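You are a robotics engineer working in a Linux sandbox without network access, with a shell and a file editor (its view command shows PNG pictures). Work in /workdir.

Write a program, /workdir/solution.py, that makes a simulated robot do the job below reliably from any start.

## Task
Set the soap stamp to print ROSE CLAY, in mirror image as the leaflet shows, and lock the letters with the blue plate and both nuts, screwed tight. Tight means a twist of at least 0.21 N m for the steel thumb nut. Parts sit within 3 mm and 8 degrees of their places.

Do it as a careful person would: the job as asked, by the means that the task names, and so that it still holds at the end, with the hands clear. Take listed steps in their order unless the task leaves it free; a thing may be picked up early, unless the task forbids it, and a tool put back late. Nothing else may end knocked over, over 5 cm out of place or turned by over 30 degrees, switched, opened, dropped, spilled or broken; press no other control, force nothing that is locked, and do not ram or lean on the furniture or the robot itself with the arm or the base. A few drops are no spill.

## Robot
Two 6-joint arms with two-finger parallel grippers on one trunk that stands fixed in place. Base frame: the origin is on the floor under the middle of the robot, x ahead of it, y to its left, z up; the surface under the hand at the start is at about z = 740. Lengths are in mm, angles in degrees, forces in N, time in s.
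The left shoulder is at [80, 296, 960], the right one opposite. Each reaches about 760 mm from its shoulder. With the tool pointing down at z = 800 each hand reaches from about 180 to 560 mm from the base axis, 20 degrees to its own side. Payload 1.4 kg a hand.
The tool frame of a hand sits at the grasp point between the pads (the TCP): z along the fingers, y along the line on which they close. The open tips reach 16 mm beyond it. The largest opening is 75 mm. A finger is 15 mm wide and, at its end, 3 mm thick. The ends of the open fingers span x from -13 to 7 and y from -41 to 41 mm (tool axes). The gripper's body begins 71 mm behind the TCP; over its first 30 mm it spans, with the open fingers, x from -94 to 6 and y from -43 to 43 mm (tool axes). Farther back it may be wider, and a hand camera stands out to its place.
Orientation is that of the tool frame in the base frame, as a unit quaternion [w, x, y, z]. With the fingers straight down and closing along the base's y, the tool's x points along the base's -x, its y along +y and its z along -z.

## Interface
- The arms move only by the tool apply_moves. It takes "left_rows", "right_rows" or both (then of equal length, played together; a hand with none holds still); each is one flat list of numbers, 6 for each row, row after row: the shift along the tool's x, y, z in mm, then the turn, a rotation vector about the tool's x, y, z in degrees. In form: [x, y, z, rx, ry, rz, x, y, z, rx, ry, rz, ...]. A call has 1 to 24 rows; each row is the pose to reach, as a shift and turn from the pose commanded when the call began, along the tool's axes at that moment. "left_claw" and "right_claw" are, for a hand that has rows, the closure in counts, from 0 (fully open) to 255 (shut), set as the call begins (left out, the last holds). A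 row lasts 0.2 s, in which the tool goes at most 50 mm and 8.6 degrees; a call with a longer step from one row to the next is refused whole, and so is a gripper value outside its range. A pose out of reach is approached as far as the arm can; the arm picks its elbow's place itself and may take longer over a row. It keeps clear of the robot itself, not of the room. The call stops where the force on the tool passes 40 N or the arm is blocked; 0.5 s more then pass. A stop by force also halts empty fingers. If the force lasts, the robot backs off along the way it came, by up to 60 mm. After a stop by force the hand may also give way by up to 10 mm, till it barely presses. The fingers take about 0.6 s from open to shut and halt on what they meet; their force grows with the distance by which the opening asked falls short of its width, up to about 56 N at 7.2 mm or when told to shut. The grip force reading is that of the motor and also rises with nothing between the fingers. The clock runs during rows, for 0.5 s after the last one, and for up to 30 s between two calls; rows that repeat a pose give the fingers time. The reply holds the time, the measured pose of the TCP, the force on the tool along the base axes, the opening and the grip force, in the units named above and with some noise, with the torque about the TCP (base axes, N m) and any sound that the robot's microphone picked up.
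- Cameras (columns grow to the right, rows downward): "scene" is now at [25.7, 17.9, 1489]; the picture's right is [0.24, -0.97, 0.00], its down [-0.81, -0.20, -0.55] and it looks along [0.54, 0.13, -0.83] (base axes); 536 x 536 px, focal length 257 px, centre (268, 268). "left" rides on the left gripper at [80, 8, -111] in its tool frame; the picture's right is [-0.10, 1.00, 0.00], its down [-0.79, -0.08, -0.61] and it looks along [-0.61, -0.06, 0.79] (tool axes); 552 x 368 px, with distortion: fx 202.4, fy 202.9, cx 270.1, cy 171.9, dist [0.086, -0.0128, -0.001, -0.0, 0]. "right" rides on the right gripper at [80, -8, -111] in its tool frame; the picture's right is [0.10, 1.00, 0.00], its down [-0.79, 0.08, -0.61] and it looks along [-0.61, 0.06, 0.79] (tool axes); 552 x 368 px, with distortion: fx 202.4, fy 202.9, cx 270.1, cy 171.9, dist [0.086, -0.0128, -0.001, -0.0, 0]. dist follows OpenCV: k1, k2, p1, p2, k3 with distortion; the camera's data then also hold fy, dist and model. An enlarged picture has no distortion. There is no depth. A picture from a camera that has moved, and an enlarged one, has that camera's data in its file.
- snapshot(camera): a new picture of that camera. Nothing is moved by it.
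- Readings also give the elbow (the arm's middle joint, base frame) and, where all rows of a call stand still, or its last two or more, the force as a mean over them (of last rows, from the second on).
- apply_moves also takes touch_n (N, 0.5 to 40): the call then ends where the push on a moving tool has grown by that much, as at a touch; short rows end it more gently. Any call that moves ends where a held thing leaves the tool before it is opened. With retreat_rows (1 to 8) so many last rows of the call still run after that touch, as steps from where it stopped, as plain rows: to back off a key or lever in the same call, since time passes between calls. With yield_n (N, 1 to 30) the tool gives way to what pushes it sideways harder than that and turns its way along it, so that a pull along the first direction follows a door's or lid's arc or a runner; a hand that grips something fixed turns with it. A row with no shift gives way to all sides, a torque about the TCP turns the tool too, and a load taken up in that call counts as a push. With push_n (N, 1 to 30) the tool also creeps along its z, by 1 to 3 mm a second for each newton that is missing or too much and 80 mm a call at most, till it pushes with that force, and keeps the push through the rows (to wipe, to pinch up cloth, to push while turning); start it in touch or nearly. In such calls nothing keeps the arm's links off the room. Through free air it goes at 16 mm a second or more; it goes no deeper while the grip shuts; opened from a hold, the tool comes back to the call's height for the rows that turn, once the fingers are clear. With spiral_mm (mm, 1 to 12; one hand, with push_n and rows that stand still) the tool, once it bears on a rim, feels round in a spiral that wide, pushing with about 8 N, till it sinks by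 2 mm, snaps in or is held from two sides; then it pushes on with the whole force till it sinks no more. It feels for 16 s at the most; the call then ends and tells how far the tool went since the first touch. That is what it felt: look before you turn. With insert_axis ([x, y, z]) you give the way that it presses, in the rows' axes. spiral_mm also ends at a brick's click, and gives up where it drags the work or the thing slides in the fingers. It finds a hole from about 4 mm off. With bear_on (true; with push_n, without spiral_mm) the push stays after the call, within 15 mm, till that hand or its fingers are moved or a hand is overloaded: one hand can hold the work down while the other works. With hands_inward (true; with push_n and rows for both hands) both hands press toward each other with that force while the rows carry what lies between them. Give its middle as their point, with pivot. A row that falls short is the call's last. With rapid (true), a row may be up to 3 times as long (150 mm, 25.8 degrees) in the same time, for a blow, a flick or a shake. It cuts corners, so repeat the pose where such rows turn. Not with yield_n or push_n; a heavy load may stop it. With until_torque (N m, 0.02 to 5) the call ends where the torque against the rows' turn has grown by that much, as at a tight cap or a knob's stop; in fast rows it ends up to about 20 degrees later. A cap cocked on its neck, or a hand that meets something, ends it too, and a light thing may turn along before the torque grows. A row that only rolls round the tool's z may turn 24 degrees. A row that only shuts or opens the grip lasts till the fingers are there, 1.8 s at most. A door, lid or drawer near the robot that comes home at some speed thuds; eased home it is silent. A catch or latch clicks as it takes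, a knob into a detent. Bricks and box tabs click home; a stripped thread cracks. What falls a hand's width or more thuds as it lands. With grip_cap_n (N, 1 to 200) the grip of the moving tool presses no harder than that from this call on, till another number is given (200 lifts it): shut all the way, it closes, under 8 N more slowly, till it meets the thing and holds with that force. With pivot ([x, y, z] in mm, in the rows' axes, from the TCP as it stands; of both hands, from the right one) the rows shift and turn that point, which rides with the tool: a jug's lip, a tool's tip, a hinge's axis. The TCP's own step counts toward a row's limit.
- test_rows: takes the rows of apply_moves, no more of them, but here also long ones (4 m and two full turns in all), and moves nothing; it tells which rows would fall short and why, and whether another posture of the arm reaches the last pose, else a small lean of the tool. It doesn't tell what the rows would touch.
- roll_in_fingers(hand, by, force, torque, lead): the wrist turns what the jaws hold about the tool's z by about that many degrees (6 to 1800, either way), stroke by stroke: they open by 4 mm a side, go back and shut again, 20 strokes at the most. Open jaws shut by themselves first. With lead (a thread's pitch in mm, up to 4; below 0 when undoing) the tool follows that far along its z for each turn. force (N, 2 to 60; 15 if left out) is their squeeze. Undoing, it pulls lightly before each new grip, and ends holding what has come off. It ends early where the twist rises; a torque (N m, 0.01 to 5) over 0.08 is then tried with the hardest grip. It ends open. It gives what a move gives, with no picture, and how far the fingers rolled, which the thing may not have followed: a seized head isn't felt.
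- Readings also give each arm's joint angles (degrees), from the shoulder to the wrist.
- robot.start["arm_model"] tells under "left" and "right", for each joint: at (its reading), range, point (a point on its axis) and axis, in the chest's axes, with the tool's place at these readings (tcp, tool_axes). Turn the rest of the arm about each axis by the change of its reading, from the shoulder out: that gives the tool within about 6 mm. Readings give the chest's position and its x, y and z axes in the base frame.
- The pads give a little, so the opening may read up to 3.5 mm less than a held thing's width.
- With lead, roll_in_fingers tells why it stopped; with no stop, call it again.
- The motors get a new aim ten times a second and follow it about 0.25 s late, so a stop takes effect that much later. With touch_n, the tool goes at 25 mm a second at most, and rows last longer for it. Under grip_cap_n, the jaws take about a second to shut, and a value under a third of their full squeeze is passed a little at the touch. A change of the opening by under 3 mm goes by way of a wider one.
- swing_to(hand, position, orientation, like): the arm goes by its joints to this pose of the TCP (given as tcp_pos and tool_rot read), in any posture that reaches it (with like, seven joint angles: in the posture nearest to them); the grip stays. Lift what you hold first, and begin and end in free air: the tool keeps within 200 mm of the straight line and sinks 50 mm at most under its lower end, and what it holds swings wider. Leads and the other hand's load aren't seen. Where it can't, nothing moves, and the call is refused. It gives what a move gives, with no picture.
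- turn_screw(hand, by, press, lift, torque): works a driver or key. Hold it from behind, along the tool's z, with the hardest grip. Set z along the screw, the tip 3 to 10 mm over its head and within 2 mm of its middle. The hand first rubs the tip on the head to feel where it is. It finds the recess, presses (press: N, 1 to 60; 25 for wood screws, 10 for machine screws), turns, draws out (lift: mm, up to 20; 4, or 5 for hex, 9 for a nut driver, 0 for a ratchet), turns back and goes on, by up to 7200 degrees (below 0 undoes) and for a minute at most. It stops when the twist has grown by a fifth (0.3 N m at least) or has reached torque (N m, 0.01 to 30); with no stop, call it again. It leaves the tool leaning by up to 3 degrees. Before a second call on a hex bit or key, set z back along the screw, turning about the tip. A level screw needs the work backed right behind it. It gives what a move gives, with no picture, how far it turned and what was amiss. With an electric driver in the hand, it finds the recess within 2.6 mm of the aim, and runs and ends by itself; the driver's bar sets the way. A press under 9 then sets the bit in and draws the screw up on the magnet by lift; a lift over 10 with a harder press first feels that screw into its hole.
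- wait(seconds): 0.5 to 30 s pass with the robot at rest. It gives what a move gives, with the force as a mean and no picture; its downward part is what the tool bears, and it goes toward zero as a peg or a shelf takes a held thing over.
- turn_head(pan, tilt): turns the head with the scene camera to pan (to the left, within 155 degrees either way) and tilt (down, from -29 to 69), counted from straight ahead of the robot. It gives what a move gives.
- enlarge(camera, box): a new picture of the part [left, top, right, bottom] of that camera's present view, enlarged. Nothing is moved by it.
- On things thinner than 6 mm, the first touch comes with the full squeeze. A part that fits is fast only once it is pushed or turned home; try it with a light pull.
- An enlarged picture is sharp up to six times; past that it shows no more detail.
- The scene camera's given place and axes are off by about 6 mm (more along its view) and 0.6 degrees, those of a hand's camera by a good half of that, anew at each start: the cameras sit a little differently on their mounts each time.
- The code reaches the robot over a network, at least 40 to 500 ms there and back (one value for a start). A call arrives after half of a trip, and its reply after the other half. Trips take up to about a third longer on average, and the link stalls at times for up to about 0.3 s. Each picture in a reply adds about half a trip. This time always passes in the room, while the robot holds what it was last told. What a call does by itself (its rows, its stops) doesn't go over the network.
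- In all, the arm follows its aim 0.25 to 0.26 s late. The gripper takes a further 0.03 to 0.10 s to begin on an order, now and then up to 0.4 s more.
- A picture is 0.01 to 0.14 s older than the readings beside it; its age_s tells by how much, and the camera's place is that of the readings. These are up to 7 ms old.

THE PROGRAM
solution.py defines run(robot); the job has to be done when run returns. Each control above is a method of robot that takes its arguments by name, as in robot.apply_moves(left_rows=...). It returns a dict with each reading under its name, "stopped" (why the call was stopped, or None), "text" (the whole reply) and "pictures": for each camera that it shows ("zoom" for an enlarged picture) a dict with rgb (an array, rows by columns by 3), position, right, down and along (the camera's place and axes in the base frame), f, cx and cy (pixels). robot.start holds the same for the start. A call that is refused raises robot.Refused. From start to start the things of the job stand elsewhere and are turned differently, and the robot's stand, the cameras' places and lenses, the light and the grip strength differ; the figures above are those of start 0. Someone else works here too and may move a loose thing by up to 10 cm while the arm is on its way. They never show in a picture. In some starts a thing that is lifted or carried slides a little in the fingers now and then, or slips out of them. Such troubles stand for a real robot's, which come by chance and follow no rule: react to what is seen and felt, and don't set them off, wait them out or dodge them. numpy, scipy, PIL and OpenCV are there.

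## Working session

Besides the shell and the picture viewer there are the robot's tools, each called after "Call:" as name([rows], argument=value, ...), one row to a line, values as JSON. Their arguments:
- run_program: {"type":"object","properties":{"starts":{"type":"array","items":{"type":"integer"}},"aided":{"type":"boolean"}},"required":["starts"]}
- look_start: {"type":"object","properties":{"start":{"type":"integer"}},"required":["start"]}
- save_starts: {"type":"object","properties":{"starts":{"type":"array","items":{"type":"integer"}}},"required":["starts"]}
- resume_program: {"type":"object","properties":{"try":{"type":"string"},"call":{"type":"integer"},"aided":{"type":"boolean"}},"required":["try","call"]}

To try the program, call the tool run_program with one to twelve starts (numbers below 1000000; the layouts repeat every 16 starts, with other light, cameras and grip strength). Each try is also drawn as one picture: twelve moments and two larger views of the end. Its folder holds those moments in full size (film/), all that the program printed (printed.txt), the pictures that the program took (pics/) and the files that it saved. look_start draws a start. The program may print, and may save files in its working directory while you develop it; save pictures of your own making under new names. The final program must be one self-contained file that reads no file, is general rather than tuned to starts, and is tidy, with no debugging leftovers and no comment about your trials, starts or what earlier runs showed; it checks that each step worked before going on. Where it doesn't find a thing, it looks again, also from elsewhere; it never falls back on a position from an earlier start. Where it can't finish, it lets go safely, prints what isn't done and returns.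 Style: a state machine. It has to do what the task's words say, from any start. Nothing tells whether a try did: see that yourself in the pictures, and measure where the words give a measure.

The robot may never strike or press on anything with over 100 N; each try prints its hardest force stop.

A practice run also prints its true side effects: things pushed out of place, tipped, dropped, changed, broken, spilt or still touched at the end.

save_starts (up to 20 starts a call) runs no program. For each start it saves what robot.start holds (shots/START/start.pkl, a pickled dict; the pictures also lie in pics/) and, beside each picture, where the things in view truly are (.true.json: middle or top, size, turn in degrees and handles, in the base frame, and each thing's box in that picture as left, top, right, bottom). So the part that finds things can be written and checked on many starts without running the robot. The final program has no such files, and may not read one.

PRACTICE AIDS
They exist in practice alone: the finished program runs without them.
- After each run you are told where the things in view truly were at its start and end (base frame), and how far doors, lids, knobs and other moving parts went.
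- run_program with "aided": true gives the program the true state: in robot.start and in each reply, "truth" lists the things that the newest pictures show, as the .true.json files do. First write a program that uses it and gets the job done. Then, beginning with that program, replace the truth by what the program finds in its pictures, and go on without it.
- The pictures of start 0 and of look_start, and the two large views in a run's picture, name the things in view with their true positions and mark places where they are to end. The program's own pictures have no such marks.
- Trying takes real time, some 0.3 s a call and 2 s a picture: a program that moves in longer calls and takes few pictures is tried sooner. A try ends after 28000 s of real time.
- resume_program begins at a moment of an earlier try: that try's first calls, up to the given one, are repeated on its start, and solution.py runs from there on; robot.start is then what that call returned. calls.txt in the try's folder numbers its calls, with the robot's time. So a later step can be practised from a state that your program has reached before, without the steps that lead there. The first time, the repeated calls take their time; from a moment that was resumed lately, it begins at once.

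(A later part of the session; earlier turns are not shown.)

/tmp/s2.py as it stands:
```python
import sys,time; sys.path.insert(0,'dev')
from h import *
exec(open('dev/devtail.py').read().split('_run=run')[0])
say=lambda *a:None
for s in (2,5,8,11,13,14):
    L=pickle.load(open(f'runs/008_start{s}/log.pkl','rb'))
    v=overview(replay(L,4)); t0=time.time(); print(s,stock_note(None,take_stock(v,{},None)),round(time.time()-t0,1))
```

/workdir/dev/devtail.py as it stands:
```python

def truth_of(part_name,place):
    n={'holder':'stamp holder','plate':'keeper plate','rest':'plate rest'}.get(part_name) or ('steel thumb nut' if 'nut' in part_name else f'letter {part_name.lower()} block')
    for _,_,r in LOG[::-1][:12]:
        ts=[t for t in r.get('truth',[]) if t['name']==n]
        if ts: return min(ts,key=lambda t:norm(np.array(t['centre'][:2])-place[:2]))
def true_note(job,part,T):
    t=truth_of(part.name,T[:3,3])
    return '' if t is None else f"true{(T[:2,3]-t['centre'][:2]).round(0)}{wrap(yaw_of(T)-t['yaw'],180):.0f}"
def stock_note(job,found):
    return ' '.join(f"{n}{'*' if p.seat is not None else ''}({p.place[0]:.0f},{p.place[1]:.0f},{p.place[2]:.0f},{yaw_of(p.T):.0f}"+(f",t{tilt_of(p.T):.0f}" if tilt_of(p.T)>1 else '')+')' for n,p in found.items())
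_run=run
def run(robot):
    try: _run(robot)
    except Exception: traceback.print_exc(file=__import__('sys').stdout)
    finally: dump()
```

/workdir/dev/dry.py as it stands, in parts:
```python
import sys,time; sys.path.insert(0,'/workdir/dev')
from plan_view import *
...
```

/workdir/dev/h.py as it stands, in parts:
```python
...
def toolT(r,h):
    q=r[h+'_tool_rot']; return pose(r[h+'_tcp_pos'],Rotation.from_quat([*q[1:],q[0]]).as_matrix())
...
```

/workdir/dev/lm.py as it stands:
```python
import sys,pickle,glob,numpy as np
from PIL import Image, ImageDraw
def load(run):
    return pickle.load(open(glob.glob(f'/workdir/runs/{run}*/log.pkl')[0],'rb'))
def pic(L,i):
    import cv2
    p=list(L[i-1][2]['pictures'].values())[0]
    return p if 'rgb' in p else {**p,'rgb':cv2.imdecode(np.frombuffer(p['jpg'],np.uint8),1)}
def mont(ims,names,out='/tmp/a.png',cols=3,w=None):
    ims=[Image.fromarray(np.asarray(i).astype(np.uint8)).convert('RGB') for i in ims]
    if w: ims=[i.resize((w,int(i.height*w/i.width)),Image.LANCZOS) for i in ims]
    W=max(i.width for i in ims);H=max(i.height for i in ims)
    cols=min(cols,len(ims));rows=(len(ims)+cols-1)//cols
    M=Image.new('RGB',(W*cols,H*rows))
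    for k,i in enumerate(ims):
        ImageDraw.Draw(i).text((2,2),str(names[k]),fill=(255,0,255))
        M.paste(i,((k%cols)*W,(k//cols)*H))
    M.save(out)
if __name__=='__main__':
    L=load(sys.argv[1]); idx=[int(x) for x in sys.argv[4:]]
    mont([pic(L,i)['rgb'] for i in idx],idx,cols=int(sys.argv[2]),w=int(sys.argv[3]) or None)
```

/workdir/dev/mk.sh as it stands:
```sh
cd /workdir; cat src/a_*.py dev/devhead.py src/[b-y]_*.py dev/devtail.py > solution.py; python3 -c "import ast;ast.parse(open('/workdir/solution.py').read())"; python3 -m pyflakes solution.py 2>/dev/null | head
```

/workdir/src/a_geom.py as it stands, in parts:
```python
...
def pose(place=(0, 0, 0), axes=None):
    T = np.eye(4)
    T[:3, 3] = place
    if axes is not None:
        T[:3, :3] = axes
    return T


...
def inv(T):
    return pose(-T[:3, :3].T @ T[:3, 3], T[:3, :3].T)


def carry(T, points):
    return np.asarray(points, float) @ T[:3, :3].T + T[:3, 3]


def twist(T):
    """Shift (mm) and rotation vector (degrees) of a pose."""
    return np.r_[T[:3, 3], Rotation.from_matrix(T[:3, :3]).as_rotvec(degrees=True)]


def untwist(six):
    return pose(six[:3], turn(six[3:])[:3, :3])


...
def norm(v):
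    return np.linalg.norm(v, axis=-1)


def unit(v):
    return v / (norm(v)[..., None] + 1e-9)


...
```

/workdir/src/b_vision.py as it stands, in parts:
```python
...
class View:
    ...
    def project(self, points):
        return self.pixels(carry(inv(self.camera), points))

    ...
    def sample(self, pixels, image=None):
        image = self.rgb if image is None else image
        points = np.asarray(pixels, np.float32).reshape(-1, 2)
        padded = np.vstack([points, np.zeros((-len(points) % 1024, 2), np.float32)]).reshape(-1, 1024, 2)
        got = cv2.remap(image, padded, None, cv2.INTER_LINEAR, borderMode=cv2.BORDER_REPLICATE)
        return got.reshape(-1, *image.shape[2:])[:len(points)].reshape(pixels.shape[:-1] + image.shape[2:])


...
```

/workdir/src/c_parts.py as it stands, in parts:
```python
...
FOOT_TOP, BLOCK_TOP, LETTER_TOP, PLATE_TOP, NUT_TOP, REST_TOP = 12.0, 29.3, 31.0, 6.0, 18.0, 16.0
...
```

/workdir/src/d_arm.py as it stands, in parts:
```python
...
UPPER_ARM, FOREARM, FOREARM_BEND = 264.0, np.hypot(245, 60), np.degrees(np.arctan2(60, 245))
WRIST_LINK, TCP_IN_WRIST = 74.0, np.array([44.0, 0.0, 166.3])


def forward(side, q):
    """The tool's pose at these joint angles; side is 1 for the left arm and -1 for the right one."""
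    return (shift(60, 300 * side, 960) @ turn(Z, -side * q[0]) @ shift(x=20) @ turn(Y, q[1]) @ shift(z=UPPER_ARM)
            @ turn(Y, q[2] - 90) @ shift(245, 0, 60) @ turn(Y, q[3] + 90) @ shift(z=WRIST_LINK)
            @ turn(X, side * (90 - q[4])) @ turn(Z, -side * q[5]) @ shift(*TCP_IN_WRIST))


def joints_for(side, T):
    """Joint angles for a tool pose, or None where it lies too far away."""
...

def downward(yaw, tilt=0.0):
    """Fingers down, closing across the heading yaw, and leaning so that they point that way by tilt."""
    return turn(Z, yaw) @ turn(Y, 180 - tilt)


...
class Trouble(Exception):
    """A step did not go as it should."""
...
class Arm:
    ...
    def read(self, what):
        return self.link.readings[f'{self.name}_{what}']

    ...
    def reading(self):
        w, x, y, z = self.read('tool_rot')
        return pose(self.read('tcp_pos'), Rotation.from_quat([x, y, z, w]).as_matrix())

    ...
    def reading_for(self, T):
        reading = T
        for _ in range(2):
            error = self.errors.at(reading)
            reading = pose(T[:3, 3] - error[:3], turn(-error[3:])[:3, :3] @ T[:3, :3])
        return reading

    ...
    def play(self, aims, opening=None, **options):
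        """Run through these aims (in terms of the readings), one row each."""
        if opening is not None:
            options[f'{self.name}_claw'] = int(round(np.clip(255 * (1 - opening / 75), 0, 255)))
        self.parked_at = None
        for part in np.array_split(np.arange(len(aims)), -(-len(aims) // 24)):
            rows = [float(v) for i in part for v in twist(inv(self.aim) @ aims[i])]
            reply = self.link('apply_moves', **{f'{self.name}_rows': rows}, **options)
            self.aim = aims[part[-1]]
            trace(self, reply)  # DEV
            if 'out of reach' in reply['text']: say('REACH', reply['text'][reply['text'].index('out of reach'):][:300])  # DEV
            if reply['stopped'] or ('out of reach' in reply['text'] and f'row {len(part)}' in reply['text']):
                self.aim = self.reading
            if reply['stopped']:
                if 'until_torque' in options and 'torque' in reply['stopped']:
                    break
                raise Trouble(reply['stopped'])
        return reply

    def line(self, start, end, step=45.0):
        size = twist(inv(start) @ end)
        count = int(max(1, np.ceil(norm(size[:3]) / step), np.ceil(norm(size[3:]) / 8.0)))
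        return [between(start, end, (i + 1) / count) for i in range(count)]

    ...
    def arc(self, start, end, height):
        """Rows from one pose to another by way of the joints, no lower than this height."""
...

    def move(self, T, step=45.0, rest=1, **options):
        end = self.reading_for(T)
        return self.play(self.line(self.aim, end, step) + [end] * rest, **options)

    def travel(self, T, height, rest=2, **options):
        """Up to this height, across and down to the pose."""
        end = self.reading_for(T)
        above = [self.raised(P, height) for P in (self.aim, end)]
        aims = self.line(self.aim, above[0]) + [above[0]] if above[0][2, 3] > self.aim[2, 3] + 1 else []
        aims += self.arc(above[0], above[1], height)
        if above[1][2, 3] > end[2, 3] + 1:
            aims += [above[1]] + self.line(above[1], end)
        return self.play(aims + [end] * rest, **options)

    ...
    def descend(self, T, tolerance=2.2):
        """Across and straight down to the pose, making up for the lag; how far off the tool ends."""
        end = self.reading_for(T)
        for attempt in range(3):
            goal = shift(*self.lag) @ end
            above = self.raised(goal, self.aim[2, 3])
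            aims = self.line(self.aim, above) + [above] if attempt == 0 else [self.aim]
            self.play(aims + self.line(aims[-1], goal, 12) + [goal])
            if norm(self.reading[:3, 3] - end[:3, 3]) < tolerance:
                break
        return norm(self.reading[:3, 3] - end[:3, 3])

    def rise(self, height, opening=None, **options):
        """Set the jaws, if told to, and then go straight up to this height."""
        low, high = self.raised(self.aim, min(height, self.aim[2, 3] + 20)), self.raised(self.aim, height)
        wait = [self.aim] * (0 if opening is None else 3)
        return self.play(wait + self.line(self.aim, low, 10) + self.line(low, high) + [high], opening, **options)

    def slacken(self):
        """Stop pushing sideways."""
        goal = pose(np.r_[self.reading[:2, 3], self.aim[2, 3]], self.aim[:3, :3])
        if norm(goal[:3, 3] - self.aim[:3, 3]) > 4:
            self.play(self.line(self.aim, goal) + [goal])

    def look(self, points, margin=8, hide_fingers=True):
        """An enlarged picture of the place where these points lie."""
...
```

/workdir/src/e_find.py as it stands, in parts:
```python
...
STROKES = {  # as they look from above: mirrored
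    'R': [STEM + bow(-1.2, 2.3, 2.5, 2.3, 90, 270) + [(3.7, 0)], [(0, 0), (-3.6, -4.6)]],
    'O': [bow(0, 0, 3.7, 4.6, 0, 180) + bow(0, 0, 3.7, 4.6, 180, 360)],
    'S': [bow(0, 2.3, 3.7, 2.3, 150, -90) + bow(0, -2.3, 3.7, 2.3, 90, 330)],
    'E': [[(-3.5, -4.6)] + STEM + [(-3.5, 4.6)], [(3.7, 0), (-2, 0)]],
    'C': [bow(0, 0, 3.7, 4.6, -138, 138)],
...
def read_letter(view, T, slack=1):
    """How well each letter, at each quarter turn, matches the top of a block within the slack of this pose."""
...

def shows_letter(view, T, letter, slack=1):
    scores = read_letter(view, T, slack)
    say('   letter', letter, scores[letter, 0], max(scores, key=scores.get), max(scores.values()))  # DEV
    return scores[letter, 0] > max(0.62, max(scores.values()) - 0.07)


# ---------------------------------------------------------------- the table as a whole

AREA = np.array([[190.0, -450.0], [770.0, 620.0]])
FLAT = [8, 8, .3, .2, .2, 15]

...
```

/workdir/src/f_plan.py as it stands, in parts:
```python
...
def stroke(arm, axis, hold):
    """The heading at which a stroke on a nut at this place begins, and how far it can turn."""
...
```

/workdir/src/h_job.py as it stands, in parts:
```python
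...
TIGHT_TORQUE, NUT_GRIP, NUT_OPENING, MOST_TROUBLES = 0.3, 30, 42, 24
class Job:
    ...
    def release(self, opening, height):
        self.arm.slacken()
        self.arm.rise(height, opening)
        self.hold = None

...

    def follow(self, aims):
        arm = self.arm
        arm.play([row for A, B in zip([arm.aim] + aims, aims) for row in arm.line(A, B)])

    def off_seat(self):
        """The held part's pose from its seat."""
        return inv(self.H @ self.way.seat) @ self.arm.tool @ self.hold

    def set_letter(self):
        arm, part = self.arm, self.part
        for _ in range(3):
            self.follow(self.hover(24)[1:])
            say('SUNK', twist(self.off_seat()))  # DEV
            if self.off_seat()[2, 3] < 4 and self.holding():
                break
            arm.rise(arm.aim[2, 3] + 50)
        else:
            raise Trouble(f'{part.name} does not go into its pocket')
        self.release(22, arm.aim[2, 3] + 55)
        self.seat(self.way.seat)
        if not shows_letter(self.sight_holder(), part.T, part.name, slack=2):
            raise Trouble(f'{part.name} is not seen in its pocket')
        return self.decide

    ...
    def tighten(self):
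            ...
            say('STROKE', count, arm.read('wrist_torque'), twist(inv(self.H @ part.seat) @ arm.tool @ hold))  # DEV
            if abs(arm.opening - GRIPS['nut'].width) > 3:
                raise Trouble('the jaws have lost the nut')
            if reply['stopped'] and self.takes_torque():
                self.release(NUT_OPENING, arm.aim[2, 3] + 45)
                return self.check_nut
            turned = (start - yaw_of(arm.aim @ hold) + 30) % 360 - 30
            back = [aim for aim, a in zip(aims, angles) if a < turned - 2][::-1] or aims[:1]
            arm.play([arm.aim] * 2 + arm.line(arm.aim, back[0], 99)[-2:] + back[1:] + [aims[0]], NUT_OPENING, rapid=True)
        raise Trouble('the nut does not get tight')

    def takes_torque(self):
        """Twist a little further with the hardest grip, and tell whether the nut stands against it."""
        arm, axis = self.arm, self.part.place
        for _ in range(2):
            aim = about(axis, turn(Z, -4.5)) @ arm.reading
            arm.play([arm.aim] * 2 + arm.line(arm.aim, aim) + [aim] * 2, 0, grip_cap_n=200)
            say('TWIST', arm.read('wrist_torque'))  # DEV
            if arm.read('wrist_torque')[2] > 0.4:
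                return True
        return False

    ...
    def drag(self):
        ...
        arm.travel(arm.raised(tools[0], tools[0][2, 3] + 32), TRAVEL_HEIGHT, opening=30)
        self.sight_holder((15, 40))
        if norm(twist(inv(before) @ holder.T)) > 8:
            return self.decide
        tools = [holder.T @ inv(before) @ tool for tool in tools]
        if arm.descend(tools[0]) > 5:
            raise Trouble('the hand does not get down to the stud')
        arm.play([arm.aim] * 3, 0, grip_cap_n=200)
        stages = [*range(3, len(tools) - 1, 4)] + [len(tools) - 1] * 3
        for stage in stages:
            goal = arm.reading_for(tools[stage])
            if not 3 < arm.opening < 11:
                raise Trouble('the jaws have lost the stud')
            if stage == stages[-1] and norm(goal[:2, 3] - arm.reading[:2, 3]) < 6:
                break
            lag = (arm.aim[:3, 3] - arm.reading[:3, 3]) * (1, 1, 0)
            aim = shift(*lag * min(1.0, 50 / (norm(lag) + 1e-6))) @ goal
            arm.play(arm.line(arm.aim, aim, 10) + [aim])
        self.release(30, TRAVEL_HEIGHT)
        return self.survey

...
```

```bash
cd /workdir; python3 - <<'E'
p='/workdir/src/e_find.py'; s=open(p).read()
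a=s.index("def shows_letter"); b=s.index("# ---------------------------------------------------------------- the table as")
s=s[:a]+'''def shows_letter(view, T, letter, slack=1):
    """Whether this letter, in brass and the right way round, is on top of a block at this pose."""
    scores = read_letter(view, T, slack)
    strokes = [(*point, LETTER_TOP) for stroke in STROKES[letter] for point in np.linspace(stroke[:-1], stroke[1:], 4).reshape(-1, 2)]
    r, _, b = view.sample(view.project(carry(T, strokes))).mean(0)
    say('   letter', letter, scores[letter, 0], max(scores, key=scores.get), max(scores.values()), 'brass', r / b)  # DEV
    return r > 1.3 * b and scores[letter, 0] > max(0.62, max(scores.values()) - 0.07)


'''+s[b:]
open(p,'w').write(s)
E
sh dev/mk.sh; python3 /tmp/s2.py | grep letter | awk '{print $NF}' | sort -n | sed -n '1p;$p'
cat > dev/p.sh <<'E'
# usage: p.sh RUN [from [to]] : printed lines by call number
f=$(ls -d /workdir/runs/$1*/printed.txt | head -1)
grep -v '^$' $f | awk -v a=${2:-0} -v b=${3:-99999} '{ if ($1+0==$1) n=$1; if (n>=a && n<=b) print }' | sed -e 's/  */ /g' -e 's/\[ /[/g' -e 's/ \]/]/g' | cut -c1-${W:-210}
E
```

```text
0.63
2.17
```

Call:
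run_program(starts=[7,10], aided=true)

```text
start 7: the program ran to its end; ended at 179 s after 152 calls; force stops 0; side effects: none; picture: runs/017_start7/film.png
truly, at the start (base frame, mm): stamp holder middle [289.0, 150.0, 759.0], turned 88.0 degrees; letter r block middle [628.0, 168.0, 755.0], turned -140.0 degrees; letter o block middle [380.0, -25.0, 755.0], turned 119.0 degrees; letter s block middle [648.0, -16.0, 755.0], turned -3.0 degrees; letter e block middle [491.0, 10.0, 755.0], turned 107.0 degrees; letter c block middle [545.0, 438.0, 755.0], turned -2.0 degrees; letter l block middle [561.0, -31.0, 755.0], turned -136.0 degrees; letter a block middle [435.0, 203.0, 755.0], turned 149.0 degrees; letter y block middle [578.0, 32.0, 755.0], turned -9.0 degrees; keeper plate middle [481.0, -127.0, 759.0], turned -72.0 degrees; steel thumb nut middle [481.0, 180.0, 749.0], turned -28.0 degrees; steel thumb nut middle [538.0, 142.0, 749.0], turned 102.0 degrees; plate rest middle [481.0, -127.0, 748.0], turned -72.0 degrees; letter k block middle [468.0, 345.0, 755.0], turned -90.0 degrees; letter t block middle [598.0, 345.0, 755.0], turned -90.0 degrees
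truly, at the end (base frame, mm): stamp holder middle [289.0, 150.0, 759.0], turned 88.0 degrees; letter r block middle [273.0, 179.0, 766.0], turned 88.0 degrees; letter o block middle [380.0, -25.0, 755.0], turned 119.0 degrees; letter s block middle [648.0, -16.0, 755.0], turned -3.0 degrees; letter e block middle [491.0, 10.0, 755.0], turned 107.0 degrees; letter c block middle [545.0, 438.0, 755.0], turned -2.0 degrees; letter l block middle [561.0, -31.0, 755.0], turned -136.0 degrees; letter a block middle [435.0, 203.0, 755.0], turned 149.0 degrees; letter y block middle [578.0, 32.0, 755.0], turned -9.0 degrees; keeper plate middle [481.0, -127.0, 759.0], turned -72.0 degrees; steel thumb nut middle [481.0, 180.0, 749.0], turned -28.0 degrees; steel thumb nut middle [538.0, 142.0, 749.0], turned 102.0 degrees; letter k block middle [468.0, 345.0, 755.0], turned -90.0 degrees; letter t block middle [598.0, 345.0, 755.0], turned -90.0 degrees

start 10: the program ran to its end; ended at 84 s after 100 calls; force stops 0; side effects: none; picture: runs/017_start10/film.png
truly, at the start (base frame, mm): stamp holder middle [529.0, 83.0, 759.0], turned 140.0 degrees; letter r block middle [503.0, 332.0, 755.0], turned 131.0 degrees; letter o block middle [625.0, 217.0, 755.0], turned -162.0 degrees; letter s block middle [676.0, 65.0, 755.0], turned 112.0 degrees; letter e block middle [475.0, 264.0, 755.0], turned -83.0 degrees; letter c block middle [431.0, 318.0, 755.0], turned 149.0 degrees; letter l block middle [348.0, 121.0, 755.0], turned 81.0 degrees; letter a block middle [589.0, 381.0, 755.0], turned 133.0 degrees; letter y block middle [575.0, 220.0, 755.0], turned -136.0 degrees; keeper plate middle [627.0, -114.0, 759.0], turned -94.0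 degrees; steel thumb nut middle [332.0, -103.0, 749.0], turned 43.0 degrees; steel thumb nut middle [477.0, -155.0, 749.0], turned 154.0 degrees; letter k block middle [468.0, 345.0, 755.0], turned -90.0 degrees; letter t block middle [598.0, 345.0, 755.0], turned -90.0 degrees; plate rest middle [627.0, -114.0, 748.0], turned -94.0 degrees
truly, at the end (base frame, mm): stamp holder middle [441.0, 163.0, 759.0], turned 147.0 degrees; letter r block middle [407.0, 165.0, 766.0], turned 147.0 degrees; letter o block middle [625.0, 217.0, 755.0], turned -162.0 degrees; letter s block middle [676.0, 65.0, 755.0], turned 112.0 degrees; letter e block middle [475.0, 264.0, 755.0], turned -83.0 degrees; letter c block middle [431.0, 318.0, 755.0], turned 149.0 degrees; letter l block middle [348.0, 121.0, 755.0], turned 81.0 degrees; letter y block middle [575.0, 220.0, 755.0], turned -136.0 degrees; keeper plate middle [627.0, -114.0, 759.0], turned -94.0 degrees; steel thumb nut middle [332.0, -103.0, 749.0], turned 43.0 degrees; steel thumb nut middle [477.0, -155.0, 749.0], turned 154.0 degrees; letter k block middle [468.0, 345.0, 755.0], turned -90.0 degrees; letter t block middle [598.0, 345.0, 755.0], turned -90.0 degrees
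```

```bash
cd /workdir; sh dev/p.sh 017_start10 0 62 | grep -v 'letter [ROSECLAY] .*brass' ; sh dev/p.sh 017_start10 | grep -v '^[0-9]* ' | head
```

```text
2 STATE survey None
3 2.4s l n8 {'left_claw': 0} [250.4 481. 959.1] err [0.4 1. -0.9] [0.1 0.2 -0.3] F [1.1 0.5 0.9] op 75.0 
4 fingers left [6.52 3.68 -5.76 -0.01 -0. 0.] 0.99
5 5.2s r n10 {'right_claw': 0} [247.4 -484.3 960.] err [-2.6 -4.3 0.] [-0.2 0.2 -0.3] F [4.9 -3.6 2.9] op 75.0 
6 fingers right [-2.61 1.8 0.28 0.01 -0. -0.] 1.0
16 plate 0.99 [-200.34 89.29 16.82 0.53 -0.15 -53.67]
16 SURVEY holder(529,80,740,140) plate(626,-117,756,86) rest(626,-117,740,86) K(467,343,740,-89) T(597,343,740,-89) Y(574,217,740,-137) C(430,316,740,148) E(475,262,740,-82) O(625,214,740,19) R(503,330,740,131)
16 STATE decide None
16 STATE drag None
17 14.6s l n16 {} [514.1 86.6 870.2] err [-1.6 -0.1 5.2] [0. -0.3 -0.1] F [0.7 0. 1.2] op 75.0 
18 sight holder 45 0.97 214 [-23.27 0.98 13.66 -1.5 6.55 0.57]
18 innovation [-4.65 9.62 -9.92 3.05 5.99 -0.57]
18 refit 0.95 [0.31 0.27 0. 0. 0. 0.1] errors [-5.75 9.32 -10.22 3.14 5.57 -0.43] true[-0. -3.]0
18 STATE decide None
18 STATE drag None
19 18.8s l n14 {'left_claw': 153} [473.2 128.8 816.7] err [-0.7 0.5 2.8] [0.2 -0.1 -0.2] F [-2.1 0.4 1.6] op 29.5 
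20 sight holder 15 0.86 206 [0.77 0.95 -0.3 -0.9 0.77 -0.24]
20 innovation [2.57 0.28 1.23 -0.2 1.17 0.24]
20 refit 0.86 [0.45 0.31 0. 0. 0. -0.08] errors [-5.03 9.17 -7.69 2.89 6.12 -0.31] true[-1. -3.]0
21 20.8s l n6 {} [475. 127.4 781.5] err [0.9 -0.5 2.6] [-0.2 -0. -0.1] F [0.2 0.9 0.8] op 29.5 
22 22.1s l n3 {'grip_cap_n': 200, 'left_claw': 255} [472.4 128.5 780.3] err [-1.7 0.6 1.2] [0. 0.4 0.] F [-0.7 0.2 0.7] op 7.2 
23 23.5s l n4 {} [470. 131.4 782.7] err [18.8 -14.1 2.2] [-2.7 -3.9 -1.5] F [6.6 -4.2 -3.] op 7.8 
24 25.6s l n8 {} [430.1 155.2 784.6] err [31.7 -28.4 4.7] [-5.7 -6.7 -2.3] F [6. -6.1 0.4] op 8.2 
25 27.6s l n7 {} [398.9 183.2 788.6] err [45.7 -37.8 9.2] [-7.5 -9.3 -4.4] F [9.3 -8.2 -8.9] op 8.1 
26 29.7s l n6 {} [335.8 234.9 786.9] err [22.5 -12.8 5.9] [-2.6 -5.1 -1.7] F [-0.7 -0.1 0.] op 0.0 stopped in row 6 (left hand): the held thing left the tool; the commanded pose is now the 
drag: stopped in row 6 (left hand): the held thing left the tool; the commanded pose is now the measured one
26 STATE recover None
27 32.0s l n8 {'left_claw': 221} [334.3 237. 844.2] err [-2.3 2.4 -1.4] [0.1 0.6 0.] F [0.1 -1.1 -0.6] op 10.0 
27 STATE survey None
28 36.0s l n17 {'left_claw': 0} [251.2 479.3 960.7] err [1.2 -0.7 0.6] [-0.3 0.3 -0.3] F [-0.7 -0.5 -0.2] op 75.0 
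38 plate 0.99 [-307.05 130.81 16.7 0.53 -0.15 -60.45]
38 SURVEY holder(440,161,740,147) plate(626,-117,756,86) rest(626,-117,740,86) K(467,343,740,-89) T(597,343,740,-88) Y(574,217,740,-137) C(430,316,740,149) E(475,261,740,-82) O(625,214,740,19) R(503,330,740,131
38 STATE decide None
38 MOVE R left 0.08 tilt 20.0 None
38 STATE pick R
39 44.1s l n12 {'left_claw': 133} [499. 334.9 804.9] err [-1.2 2.1 -2.6] [0.1 0.3 0.1] F [-1.7 0.1 1.] op 36.0 
40 sight R 15 0.74 66 [10.29 -2.89 -1.12 -0.98 0.1 0.23]
40 innovation [5.53 -8.97 1.15 -0.58 0.8 -0.23]
40 refit 0.85 [4.21 -0.94 0. 0.01 -0. 0.07] errors [-5.87 -1.51 -7.74 -0.81 6.85 -0.19] true[-2. 2.]0
41 46.1s l n6 {} [498.2 334.7 777.] err [-1.2 -0. 0.5] [0. 0.3 -0.1] F [0.7 0.8 0.6] op 36.0 
42 47.2s l n3 {} [498.2 336.7 774.7] err [-1.2 -0. 1.3] [-0. 0.3 0.] F [0.3 -0.7 0.8] op 36.0 
43 49.8s l n9 {'grip_cap_n': 200, 'left_claw': 255} [496.7 336.6 840.8] err [-3.7 -0.3 -3.6] [-0. 1.1 -0.] F [-0.1 0.4 -0.5] op 13.0 
43 STATE deliver R
43 STATE set_letter R
44 52.5s l n11 {} [396.9 164. 827.9] err [-3.3 -0.2 -1.] [-0.2 0.8 -0.] F [0.6 -0.2 0.5] op 13.0 
45 held R 0.76 44 [3.76 -0.03 0.15 -0.1 1.34 -0.15] open 13.0
46 sight holder 12 0.97 165 [1.18 3.2 7.02 -0.1 0.22 0.45]
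46 innovation [3.12 2.3 -6.85 0.04 0.24 -0.45]
46 refit 0.96 [0.02 1.34 0. 0. 0. 0.23] errors [-1.55 8.76 -16.99 2.94 6.4 -0.48] true[-2. -3.]0
47 54.5s l n5 {} [403.1 161.3 806.4] err [-3.3 0.7 -0.1] [-0.1 0.7 0.1] F [0.9 0.3 -0.1] op 13.0 
48 sight holder 8 0.82 158 [-0.05 1.75 0.59 1.84 -0.08 -0.17]
48 innovation [-0.32 -0.32 -1.2 1.5 -1.06 0.17]
48 refit 0.81 [-0.02 0.76 0. 0. 0. -0.08] errors [-1.63 9.13 -16.73 3.25 6.17 -0.41] true[-2. -4.]0
49 57.8s l n13 {} [406.6 161.1 783.8] err [-1.7 1.7 3.1] [0.2 0.3 0.3] F [-6.2 2.2 4.4] op 12.9 
49 SUNK [1.01 -1.08 -1.8 0.01 -0.34 0.29]
50 60.1s l n8 {'left_claw': 180} [407.6 161.4 834.2] err [-0.5 1.9 -1.4] [0.1 0.5 0.3] F [-0.2 0.1 -2.5] op 21.9 
51 sight holder 8 0.97 176 [0.57 -2.12 -0.88 0.03 -0.16 -0.]
51 innovation [-0.92 -2. 0.79 -0.06 -0.15 0.]
51 refit 0.97 [0.59 -1.43 0. 0. 0. -0.07] errors [-3.96 8.31 -12.09 2.68 6.33 -0.37] true[-2. -3.]-0
set_letter: R is not seen in its pocket
51 STATE recover R
52 62.2s l n6 {'left_claw': 147} [406.7 160.6 837.1] err [-1.1 1.7 -3.] [0.1 1. 0.2] F [-0.1 -0.6 -2.3] op 31.9 
52 STATE survey R
53 65.4s l n13 {'left_claw': 0} [250.6 482.7 956.2] err [0.5 2.8 -4.] [-0.3 0.4 -0.1] F [0.1 0. -0.3] op 75.0 
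drag: stopped in row 6 (left hand): the held thing left the tool; the commanded pose is now the measured one
set_letter: R is not seen in its pocket
not seen: R
not seen: R
survey: row 5 steps farther than a row can; nothing moved
survey: row 5 steps farther than a row can; nothing moved
survey: row 5 steps farther than a row can; nothing moved
survey: row 5 steps farther than a row can; nothing moved
survey: row 5 steps farther than a row can; nothing moved
survey: row 5 steps farther than a row can; nothing moved
```

```bash
cd /workdir; sh dev/p.sh 017_start10 51 64 | grep 'letter R'; sh dev/p.sh 017_start7 | grep 'letter R'|head -6; python3 dev/lm.py 017_start10 3 552 20 40 45 46 48 51
```

```text
51 letter R 0.93 ('R', 0) 0.93 brass 1.29
63 letter R 0.95 ('R', 0) 0.95 brass 1.19
16 letter R 0.01 ('L', 0) 0.73 brass 0.7
20 letter R 0.69 ('R', 0) 0.69 brass 1.29
21 letter R 0.7 ('R', 0) 0.7 brass 1.27
33 letter R 0.01 ('L', 0) 0.73 brass 0.7
35 letter R 0.66 ('R', 0) 0.66 brass 1.31
37 STATE set_letter R
```

View /tmp/a.png

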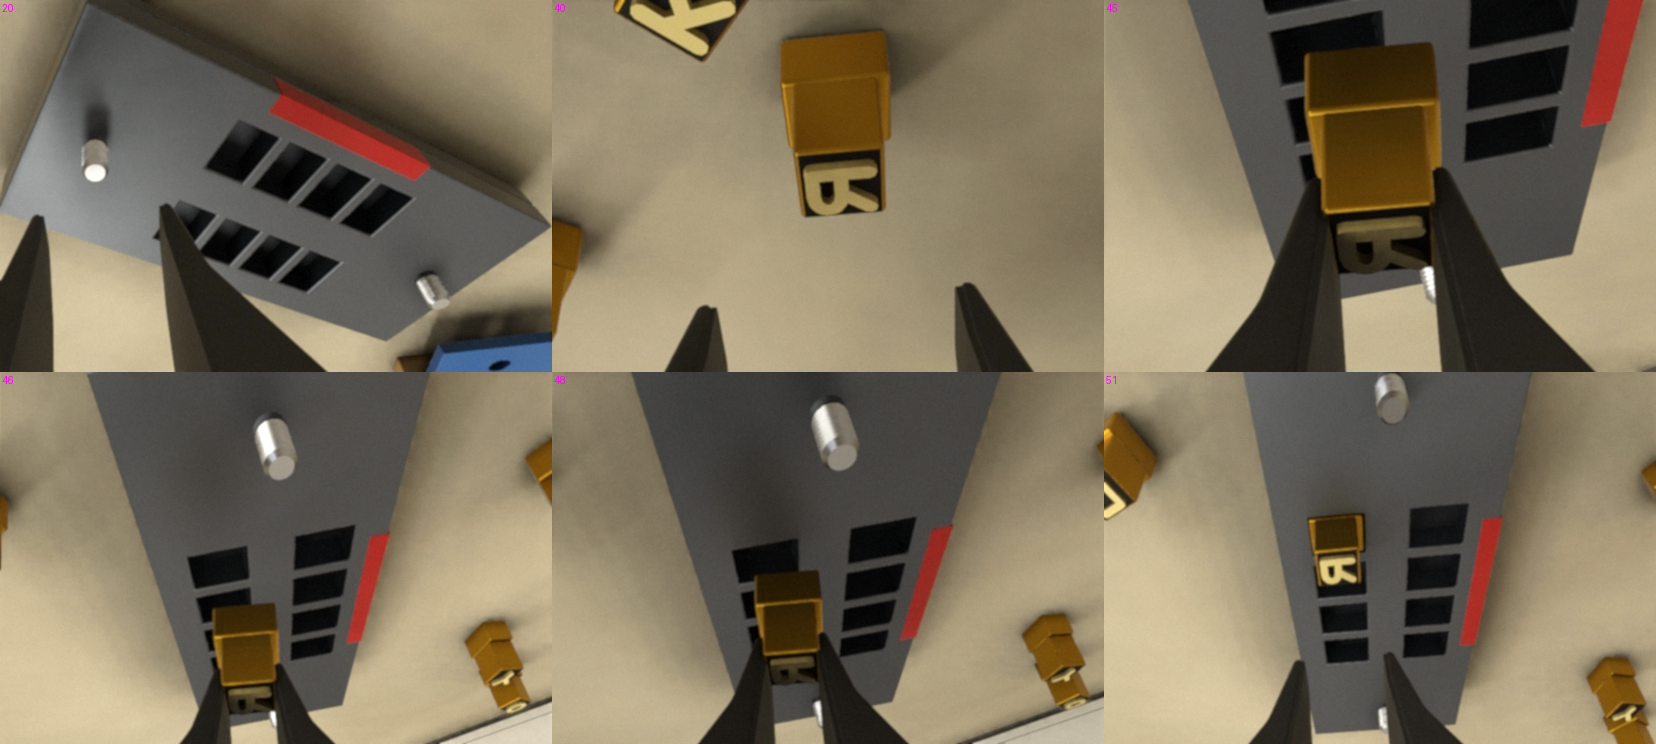

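```bash
cd /workdir; cat > /tmp/k.py <<'E'
import sys; sys.path.insert(0,'dev')
from h import *
rows=[]
for run,upto in (('017_start10',26),('016_start7',34)):
    L=load(run); S=pickle.load(open(glob.glob(f'runs/{run}/start.pkl')[0],'rb'))
    aim=toolT(S,'left')
    for i,(c,k,r) in enumerate(L[:upto-1],1):
        if c=='apply_moves' and 'left_rows' in k:
            aim=aim@untwist(np.array(k['left_rows'][-6:])); T=toolT(r,'left')
            q=joints_for(1,T); dq=joints_for(1,aim)-q
            J=np.array([np.r_[(forward(1,q+d)[:3,3]-forward(1,q)[:3,3])/1000,np.radians(twist(forward(1,q+d)@inv(forward(1,q)))[3:])]/np.radians(.01) for d in .01*np.eye(6)])
            tau=J@np.r_[r.get('left_mean force',r['left_ft_force']),r['left_wrist_torque']]
            rows.append((dq,tau))
            if abs(dq).max()>2: print(i,dq,tau, -tau/np.radians(dq))
dq,tau=map(np.array,zip(*rows)); print('K',-(np.radians(dq)*tau).sum(0)/(np.radians(dq)**2).sum(0)); print(np.median(abs(dq),0))
E
python3 /tmp/k.py
```

```text
23 [-0.29 -0.66  0.99  4.16  1.03  1.07] [ 0.57  0.59 -1.5  -1.12 -0.18 -0.19] [113.53  50.65  86.86  15.47  10.14  10.16]
24 [-0.8  -1.05  1.26  7.97  2.97  0.89] [ 1.32 -1.15 -2.92 -1.58 -0.59 -0.17] [ 95.09 -62.88 133.28  11.33  11.28  11.11]
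25 [-1.2  -1.54  2.16 10.16  4.65  2.2 ] [ 1.79  1.22 -2.45 -2.02 -0.93 -0.4 ] [85.25 45.44 64.85 11.39 11.47 10.45]
12 [-0.05  2.58 -0.12 -3.13 -0.25  0.04] [ 0.08 -3.16  1.07  1.13 -0.11  0.01] [ 88.38  70.02 515.35  20.74 -24.98 -15.48]
18 [ 0.08  2.91 -0.3  -2.48 -0.01 -0.01] [-0.18 -3.82  0.48  0.62 -0.06  0.01] [ 133.13   75.22   90.84   14.29 -505.58   33.21]
26 [ 0.09  1.45  0.17 -2.36 -0.2   0.15] [ 0.04 -1.21  0.77  1.62  0.09  0.01] [ -24.4    47.63 -265.7    39.39   26.53   -2.11]
33 [-0.04  1.81  0.03 -2.6  -0.17 -0.12] [-0.12 -1.89  0.05  1.03  0.12  0.07] [-177.22   59.64 -119.73   22.66   38.49   31.67]
K [83.81 57.28 73.66 13.4  11.12  9.75]
[0.05 0.46 0.25 0.37 0.17 0.1 ]
```

```bash
cd /workdir; cat > dev/ed.py <<'E'
def sub(f,a,b,n=1):
    p='/workdir/src/'+f+'.py'; s=open(p).read()
    assert a in s,(f,a[:60]); open(p,'w').write(s.replace(a,b) if n==0 else s.replace(a,b,n))
def between(f,a,b,new):
    p='/workdir/src/'+f+'.py'; s=open(p).read(); i=s.index(a); j=s.index(b,i) if b else len(s); open(p,'w').write(s[:i]+new+s[j:])
E
python3 - <<'E'
import sys; sys.path.insert(0,'/workdir/dev')
from ed import *
sub('e_find',"""    r, _, b = view.sample(view.project(carry(T, strokes))).mean(0)
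""","""    r, g, b = view.sample(view.project(carry(T, strokes))).mean(0)
""")
sub('e_find',"'brass', r / b)","'brass', r / b, g)")
sub('e_find',"return r > 1.3 * b and scores","return r > b and g > 0.25 and scores")
sub('d_arm',"WRIST_LINK, TCP_IN_WRIST = 74.0, np.array([44.0, 0.0, 166.3])\n","WRIST_LINK, TCP_IN_WRIST = 74.0, np.array([44.0, 0.0, 166.3])\nJOINT_STIFFNESS = np.array([80, 75, 75, 12, 11, 10])  # N m per radian\n")
sub('d_arm','''def downward(''','''def pressing(side, T, force):
    """The aim at which the soft joints put this force on whatever keeps the tool at the pose."""
    q = joints_for(side, T)
    if q is None:
        return T
    levers = np.array([forward(side, q + d)[:3, 3] - T[:3, 3] for d in 0.1 * np.eye(6)]) / 1000 / np.radians(0.1)
    return forward(side, q + np.degrees(levers @ force / JOINT_STIFFNESS))


def downward(''')
sub('d_arm','''        """Run through these aims (in terms of the readings), one row each."""
''','''        """Run through these aims (in terms of the readings), one row each or as many as the step needs."""
        degrees = 21.0 if options.get('rapid') else 8.2
        aims = [row for A, B in zip([self.aim] + aims, aims) for row in self.line(A, B, 48.0, degrees)]
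''')
sub('d_arm',"def line(self, start, end, step=45.0):","def line(self, start, end, step=45.0, degrees=8.0):")
sub('d_arm',"np.ceil(norm(size[3:]) / 8.0)","np.ceil(norm(size[3:]) / degrees)")
between('d_arm',"    def move(self","    def travel(",'''    def move(self, T):
        self.play([self.reading_for(T)] * 2)

''')
sub('d_arm','''        aims = self.line(self.aim, above[0]) + [above[0]] if above[0][2, 3] > self.aim[2, 3] + 1 else []
        aims += self.arc(above[0], above[1], height)
        if above[1][2, 3] > end[2, 3] + 1:
            aims += [above[1]] + self.line(above[1], end)
''','''        aims = [above[0]] * 2 * bool(above[0][2, 3] > self.aim[2, 3] + 1) + self.arc(above[0], above[1], height)
        if above[1][2, 3] > end[2, 3] + 1:
            aims += [above[1], end]
''')
sub('d_arm',"aims = self.line(self.aim, above) + [above] if attempt == 0 else [self.aim]","aims = [above, above] if attempt == 0 else [self.aim]")
sub('d_arm',"self.play(aims + self.line(aims[-1], goal, 12) + [goal])","self.play(aims[1:] + self.line(aims[-1], goal, 12) + [goal])")
sub('d_arm',"aims = [above, above] if attempt == 0 else [self.aim]","aims = [self.aim] + [above] * 2 * (attempt == 0)")
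sub('d_arm',"self.line(self.aim, low, 10) + self.line(low, high) + [high], opening","self.line(self.aim, low, 10) + [high, high], opening")
sub('d_arm',"self.play(self.line(self.aim, goal) + [goal])\n\n    def look","self.play([goal, goal])\n\n    def look")
between('h_job',"    def follow(self","    def off_seat","")
sub('h_job',"self.follow(","arm.play(",0)
sub('h_job',"arm.play([arm.aim] * 2 + arm.line(arm.aim, back[0], 99)[-2:] + back[1:] + [aims[0]], NUT_OPENING, rapid=True)","arm.play([arm.aim] * 2 + back + aims[:1], NUT_OPENING, rapid=True)")
sub('h_job',"arm.play([arm.aim] * 2 + arm.line(arm.aim, aim) + [aim] * 2, 0, grip_cap_n=200)","arm.play([arm.aim] * 2 + [aim] * 3, 0, grip_cap_n=200)")
between('h_job',"        stages = [*range(3","        self.release(30, TRAVEL",'''        goals, pull = [arm.reading_for(tool) for tool in tools], 10 * unit(tools[-1][:3, 3] - tools[0][:3, 3])
        for stage in [goals[i:i + 4] for i in range(0, len(goals), 4)] + [goals[-1:]] * 2:
            if not 3 < arm.opening < 11:
                raise Trouble('the jaws have lost the stud')
            arm.play([pressing(arm.side, goal, pull - 2 * Z) for goal in stage + stage[-1:]])
            short = (stage[-1][:3, 3] - arm.reading[:3, 3]) * (1, 1, 0)
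            say('DRAG', pull, short, twist(arm.reading @ inv(stage[-1]))[3:], arm.reading[2, 3] - stage[-1][2, 3])  # DEV
            if stage[-1] is goals[-1] and norm(short) < 8:
                break
            pull = pull + 0.16 * short
            pull *= min(1.0, 22 / norm(pull))
        arm.play([arm.reading] * 2)
''')
E
sh dev/mk.sh; sh dev/p.sh 017_start7 16 48 | grep -v 'letter [ROSECLAY] .*brass\|innov'
```

```text
16 plate 0.99 [-273.37 -203.64 9.37 -0.44 0.19 19.03]
16 SURVEY holder(289,156,740,89) plate(482,-121,756,108) rest(482,-121,740,108) C(546,448,740,-2) K(469,353,740,-88) T(600,354,740,-89) L(563,-24,740,-136) A(436,210,740,148) R(630,176,740,-140) O(381,-19,740,1
16 STATE decide None
16 MOVE R left 2.12 tilt 29.98 None
16 STATE pick R
17 15.4s l n13 {} [276.2 165.1 867.5] err [-0. 1. 2.5] [-0.2 0.1 -0.1] F [-0.1 0.4 1.7] op 75.0 
18 sight holder 45 0.95 239 [-15.67 6.6 0.08 1.9 2.84 0.69]
18 refit 0.92 [-0.22 -0.03 0. 0. 0. 0.11] errors [2.96 9.19 0.71 2.77 -1.88 -0.59] true[-0. 6.]1
19 19.5s l n14 {'left_claw': 133} [623.5 173.9 810.1] err [-2.1 0.2 2.8] [-0. -0.1 -0.1] F [0.5 0. 1.5] op 36.0 
20 sight R 15 0.91 74 [-2.77 -3.39 0.4 0.16 1.34 1.4]
21 sight R 40 0.92 74 [-2.83 -3.38 0.31 0.07 0.96 1.48]
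pick: R is not where it was
21 STATE recover R
22 22.6s l n7 {'left_claw': 99} [621.7 174.9 850.9] err [-1. 0.5 -2.5] [-0. 0.1 -0.2] F [-0.9 0.7 0.2] op 46.1 
22 STATE survey R
23 26.3s l n15 {'left_claw': 0} [248.8 482.3 959.2] err [-1.2 2.4 -0.8] [0.1 0.2 -0.2] F [2. 0.2 0.5] op 75.0 
33 plate 0.99 [-273.27 -203.37 9.78 -0.36 0.18 19.04]
33 SURVEY holder(289,156,740,89) plate(482,-121,756,108) rest(482,-121,740,108) C(546,448,740,-2) K(469,353,740,-88) T(600,354,740,-89) L(563,-24,740,-135) A(436,210,740,148) R(630,176,740,-140) O(381,-19,740,1
33 STATE decide R
33 MOVE R left 2.79 tilt 29.98 None
33 STATE pick R
34 37.7s l n18 {'left_claw': 133} [625.9 174.1 808.] err [0.7 -0.6 0.7] [0. -0.1 -0.3] F [4.2 -1.1 0.4] op 36.0 
35 sight R 15 0.9 74 [-3.58 -2.8 0.22 0.27 1.06 1.19]
36 40.0s l n6 {} [626.3 178.2 774.8] err [1.4 -1.2 2.4] [-0.1 0. -0.2] F [-1.4 0.5 1.9] op 36.0 
37 43.1s l n9 {'grip_cap_n': 200, 'left_claw': 255} [622.7 179.3 847.3] err [-2.2 -0.1 -5.9] [0.1 0.9 -0.3] F [0.6 0. -1.5] op 13.1 
37 STATE deliver R
37 STATE set_letter R
38 48.0s l n21 {} [269. 194.7 829.9] err [-1.8 1.5 1.4] [0.7 0.1 0.1] F [0. -0.1 1.6] op 13.1 
39 held R 0.88 37 [1.05 0.2 3.02 0.24 3.93 0.07] open 13.1
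40 sight holder 12 0.85 198 [0.33 -0.49 0.95 1.4 -0.05 0.18]
40 refit 0.89 [-0.02 -0.53 0. 0. 0. 0.06] errors [-0.03 8.25 -2.86 2.79 -2.5 -0.59] true[0. 6.]1
41 50.7s l n6 {} [272.2 188.7 801.5] err [-1.4 0.8 0.7] [0.1 0.1 0.2] F [-3.9 -1. 1.8] op 12.9 
42 sight holder 8 0.71 162 [-0.25 -0.68 0.17 -0.59 0.25 -0.06]
42 refit 0.67 [-0.59 -0.3 0. 0. 0. -0.03] errors [0.42 8.35 -2.42 2.83 -2.37 -0.59] true[1. 5.]1
43 54.4s l n13 {} [278.5 182.2 794.4] err [4.4 -3.4 16.7] [-1.7 -0.2 0.8] F [-4.8 5.4 21.9] op 12.9 
43 SUNK [-4.7 -5.26 11.58 -0.23 1.71 0.78]
44 55.9s l n4 {} [272.1 185.9 826.5] err [-2.1 0.2 -1.4] [-0.3 0.7 0.] F [0.3 0.3 -1.6] op 12.9 
45 58.2s l n8 {} [271. 190.8 825.7] err [-1. 1.9 -0.5] [0.4 0.1 -0.1] F [-0.2 -0.8 0.9] op 12.9 
46 held R 0.96 37 [0.24 -0.04 0.11 -0.05 -0.09 -0.17] open 12.9
47 sight holder 12 0.86 189 [0.62 0.9 -0.13 0.9 0.06 -0.02]
47 refit 0.88 [0.57 0.4 0. 0. 0. -0.01] errors [0.33 8.14 -2.36 2.85 -2.6 -0.61] true[0. 6.]1
48 60.7s l n5 {} [271.3 189.2 802.2] err [-1.3 1.9 -0.5] [0.5 0.2 0.1] F [0.4 0.2 1.5] op 12.9 
```

Call:
run_program(starts=[7,10], aided=true)

```text
start 7: the program ran to its end; ended at 1026 s after 743 calls; force stops 0; side effects: none; picture: runs/018_start7/film.png
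truly, at the start (base frame, mm): stamp holder middle [289.0, 150.0, 759.0], turned 88.0 degrees; letter r block middle [628.0, 168.0, 755.0], turned -140.0 degrees; letter o block middle [380.0, -25.0, 755.0], turned 119.0 degrees; letter s block middle [648.0, -16.0, 755.0], turned -3.0 degrees; letter e block middle [491.0, 10.0, 755.0], turned 107.0 degrees; letter c block middle [545.0, 438.0, 755.0], turned -2.0 degrees; letter l block middle [561.0, -31.0, 755.0], turned -136.0 degrees; letter a block middle [435.0, 203.0, 755.0], turned 149.0 degrees; letter y block middle [578.0, 32.0, 755.0], turned -9.0 degrees; keeper plate middle [481.0, -127.0, 759.0], turned -72.0 degrees; steel thumb nut middle [481.0, 180.0, 749.0], turned -28.0 degrees; steel thumb nut middle [538.0, 142.0, 749.0], turned 102.0 degrees; plate rest middle [481.0, -127.0, 748.0], turned -72.0 degrees; letter k block middle [468.0, 345.0, 755.0], turned -90.0 degrees; letter t block middle [598.0, 345.0, 755.0], turned -90.0 degrees
truly, at the end (base frame, mm): stamp holder middle [289.0, 150.0, 759.0], turned 88.0 degrees; letter r block middle [273.0, 179.0, 766.0], turned 88.0 degrees; letter o block middle [272.0, 160.0, 766.0], turned 89.0 degrees; letter s block middle [272.0, 140.0, 766.0], turned -92.0 degrees; letter e block middle [271.0, 122.0, 766.0], turned 89.0 degrees; letter c block middle [306.0, 178.0, 766.0], turned 89.0 degrees; letter l block middle [306.0, 159.0, 766.0], turned 88.0 degrees; letter a block middle [305.0, 140.0, 766.0], turned 89.0 degrees; letter y block middle [305.0, 121.0, 766.0], turned 89.0 degrees; keeper plate middle [333.0, -29.0, 743.0], turned -179.0 degrees; steel thumb nut middle [481.0, 180.0, 749.0], turned -28.0 degrees; steel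 thumb nut middle [538.0, 142.0, 749.0], turned 102.0 degrees; letter k block middle [468.0, 345.0, 755.0], turned -90.0 degrees; letter t block middle [598.0, 345.0, 755.0], turned -90.0 degrees

start 10: the program ran to its end; ended at 838 s after 717 calls; force stops 1, the hardest at 40 N; side effects: none; picture: runs/018_start10/film.png
truly, at the start (base frame, mm): stamp holder middle [529.0, 83.0, 759.0], turned 140.0 degrees; letter r block middle [503.0, 332.0, 755.0], turned 131.0 degrees; letter o block middle [625.0, 217.0, 755.0], turned -162.0 degrees; letter s block middle [676.0, 65.0, 755.0], turned 112.0 degrees; letter e block middle [475.0, 264.0, 755.0], turned -83.0 degrees; letter c block middle [431.0, 318.0, 755.0], turned 149.0 degrees; letter l block middle [348.0, 121.0, 755.0], turned 81.0 degrees; letter a block middle [589.0, 381.0, 755.0], turned 133.0 degrees; letter y block middle [575.0, 220.0, 755.0], turned -136.0 degrees; keeper plate middle [627.0, -114.0, 759.0], turned -94.0 degrees; steel thumb nut middle [332.0, -103.0, 749.0], turned 43.0 degrees; steel thumb nut middle [477.0, -155.0, 749.0], turned 154.0 degrees; letter k block middle [468.0, 345.0, 755.0], turned -90.0 degrees; letter t block middle [598.0, 345.0, 755.0], turned -90.0 degrees; plate rest middle [627.0, -114.0, 748.0], turned -94.0 degrees
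truly, at the end (base frame, mm): stamp holder middle [419.0, 182.0, 759.0], turned 149.0 degrees; letter r block middle [386.0, 182.0, 766.0], turned 150.0 degrees; letter o block middle [402.0, 172.0, 766.0], turned 149.0 degrees; letter s block middle [418.0, 163.0, 766.0], turned -30.0 degrees; letter e block middle [435.0, 153.0, 766.0], turned 150.0 degrees; letter c block middle [403.0, 211.0, 766.0], turned 150.0 degrees; letter l block middle [420.0, 202.0, 766.0], turned 149.0 degrees; letter y block middle [453.0, 182.0, 766.0], turned 149.0 degrees; keeper plate middle [420.0, 184.0, 784.0], turned 150.0 degrees; steel thumb nut middle [332.0, -103.0, 749.0], turned 43.0 degrees; steel thumb nut middle [477.0, -155.0, 749.0], turned 154.0 degrees; letter k block middle [468.0, 345.0, 755.0], turned -90.0 degrees; letter t block middle [598.0, 345.0, 755.0], turned -90.0 degrees
```

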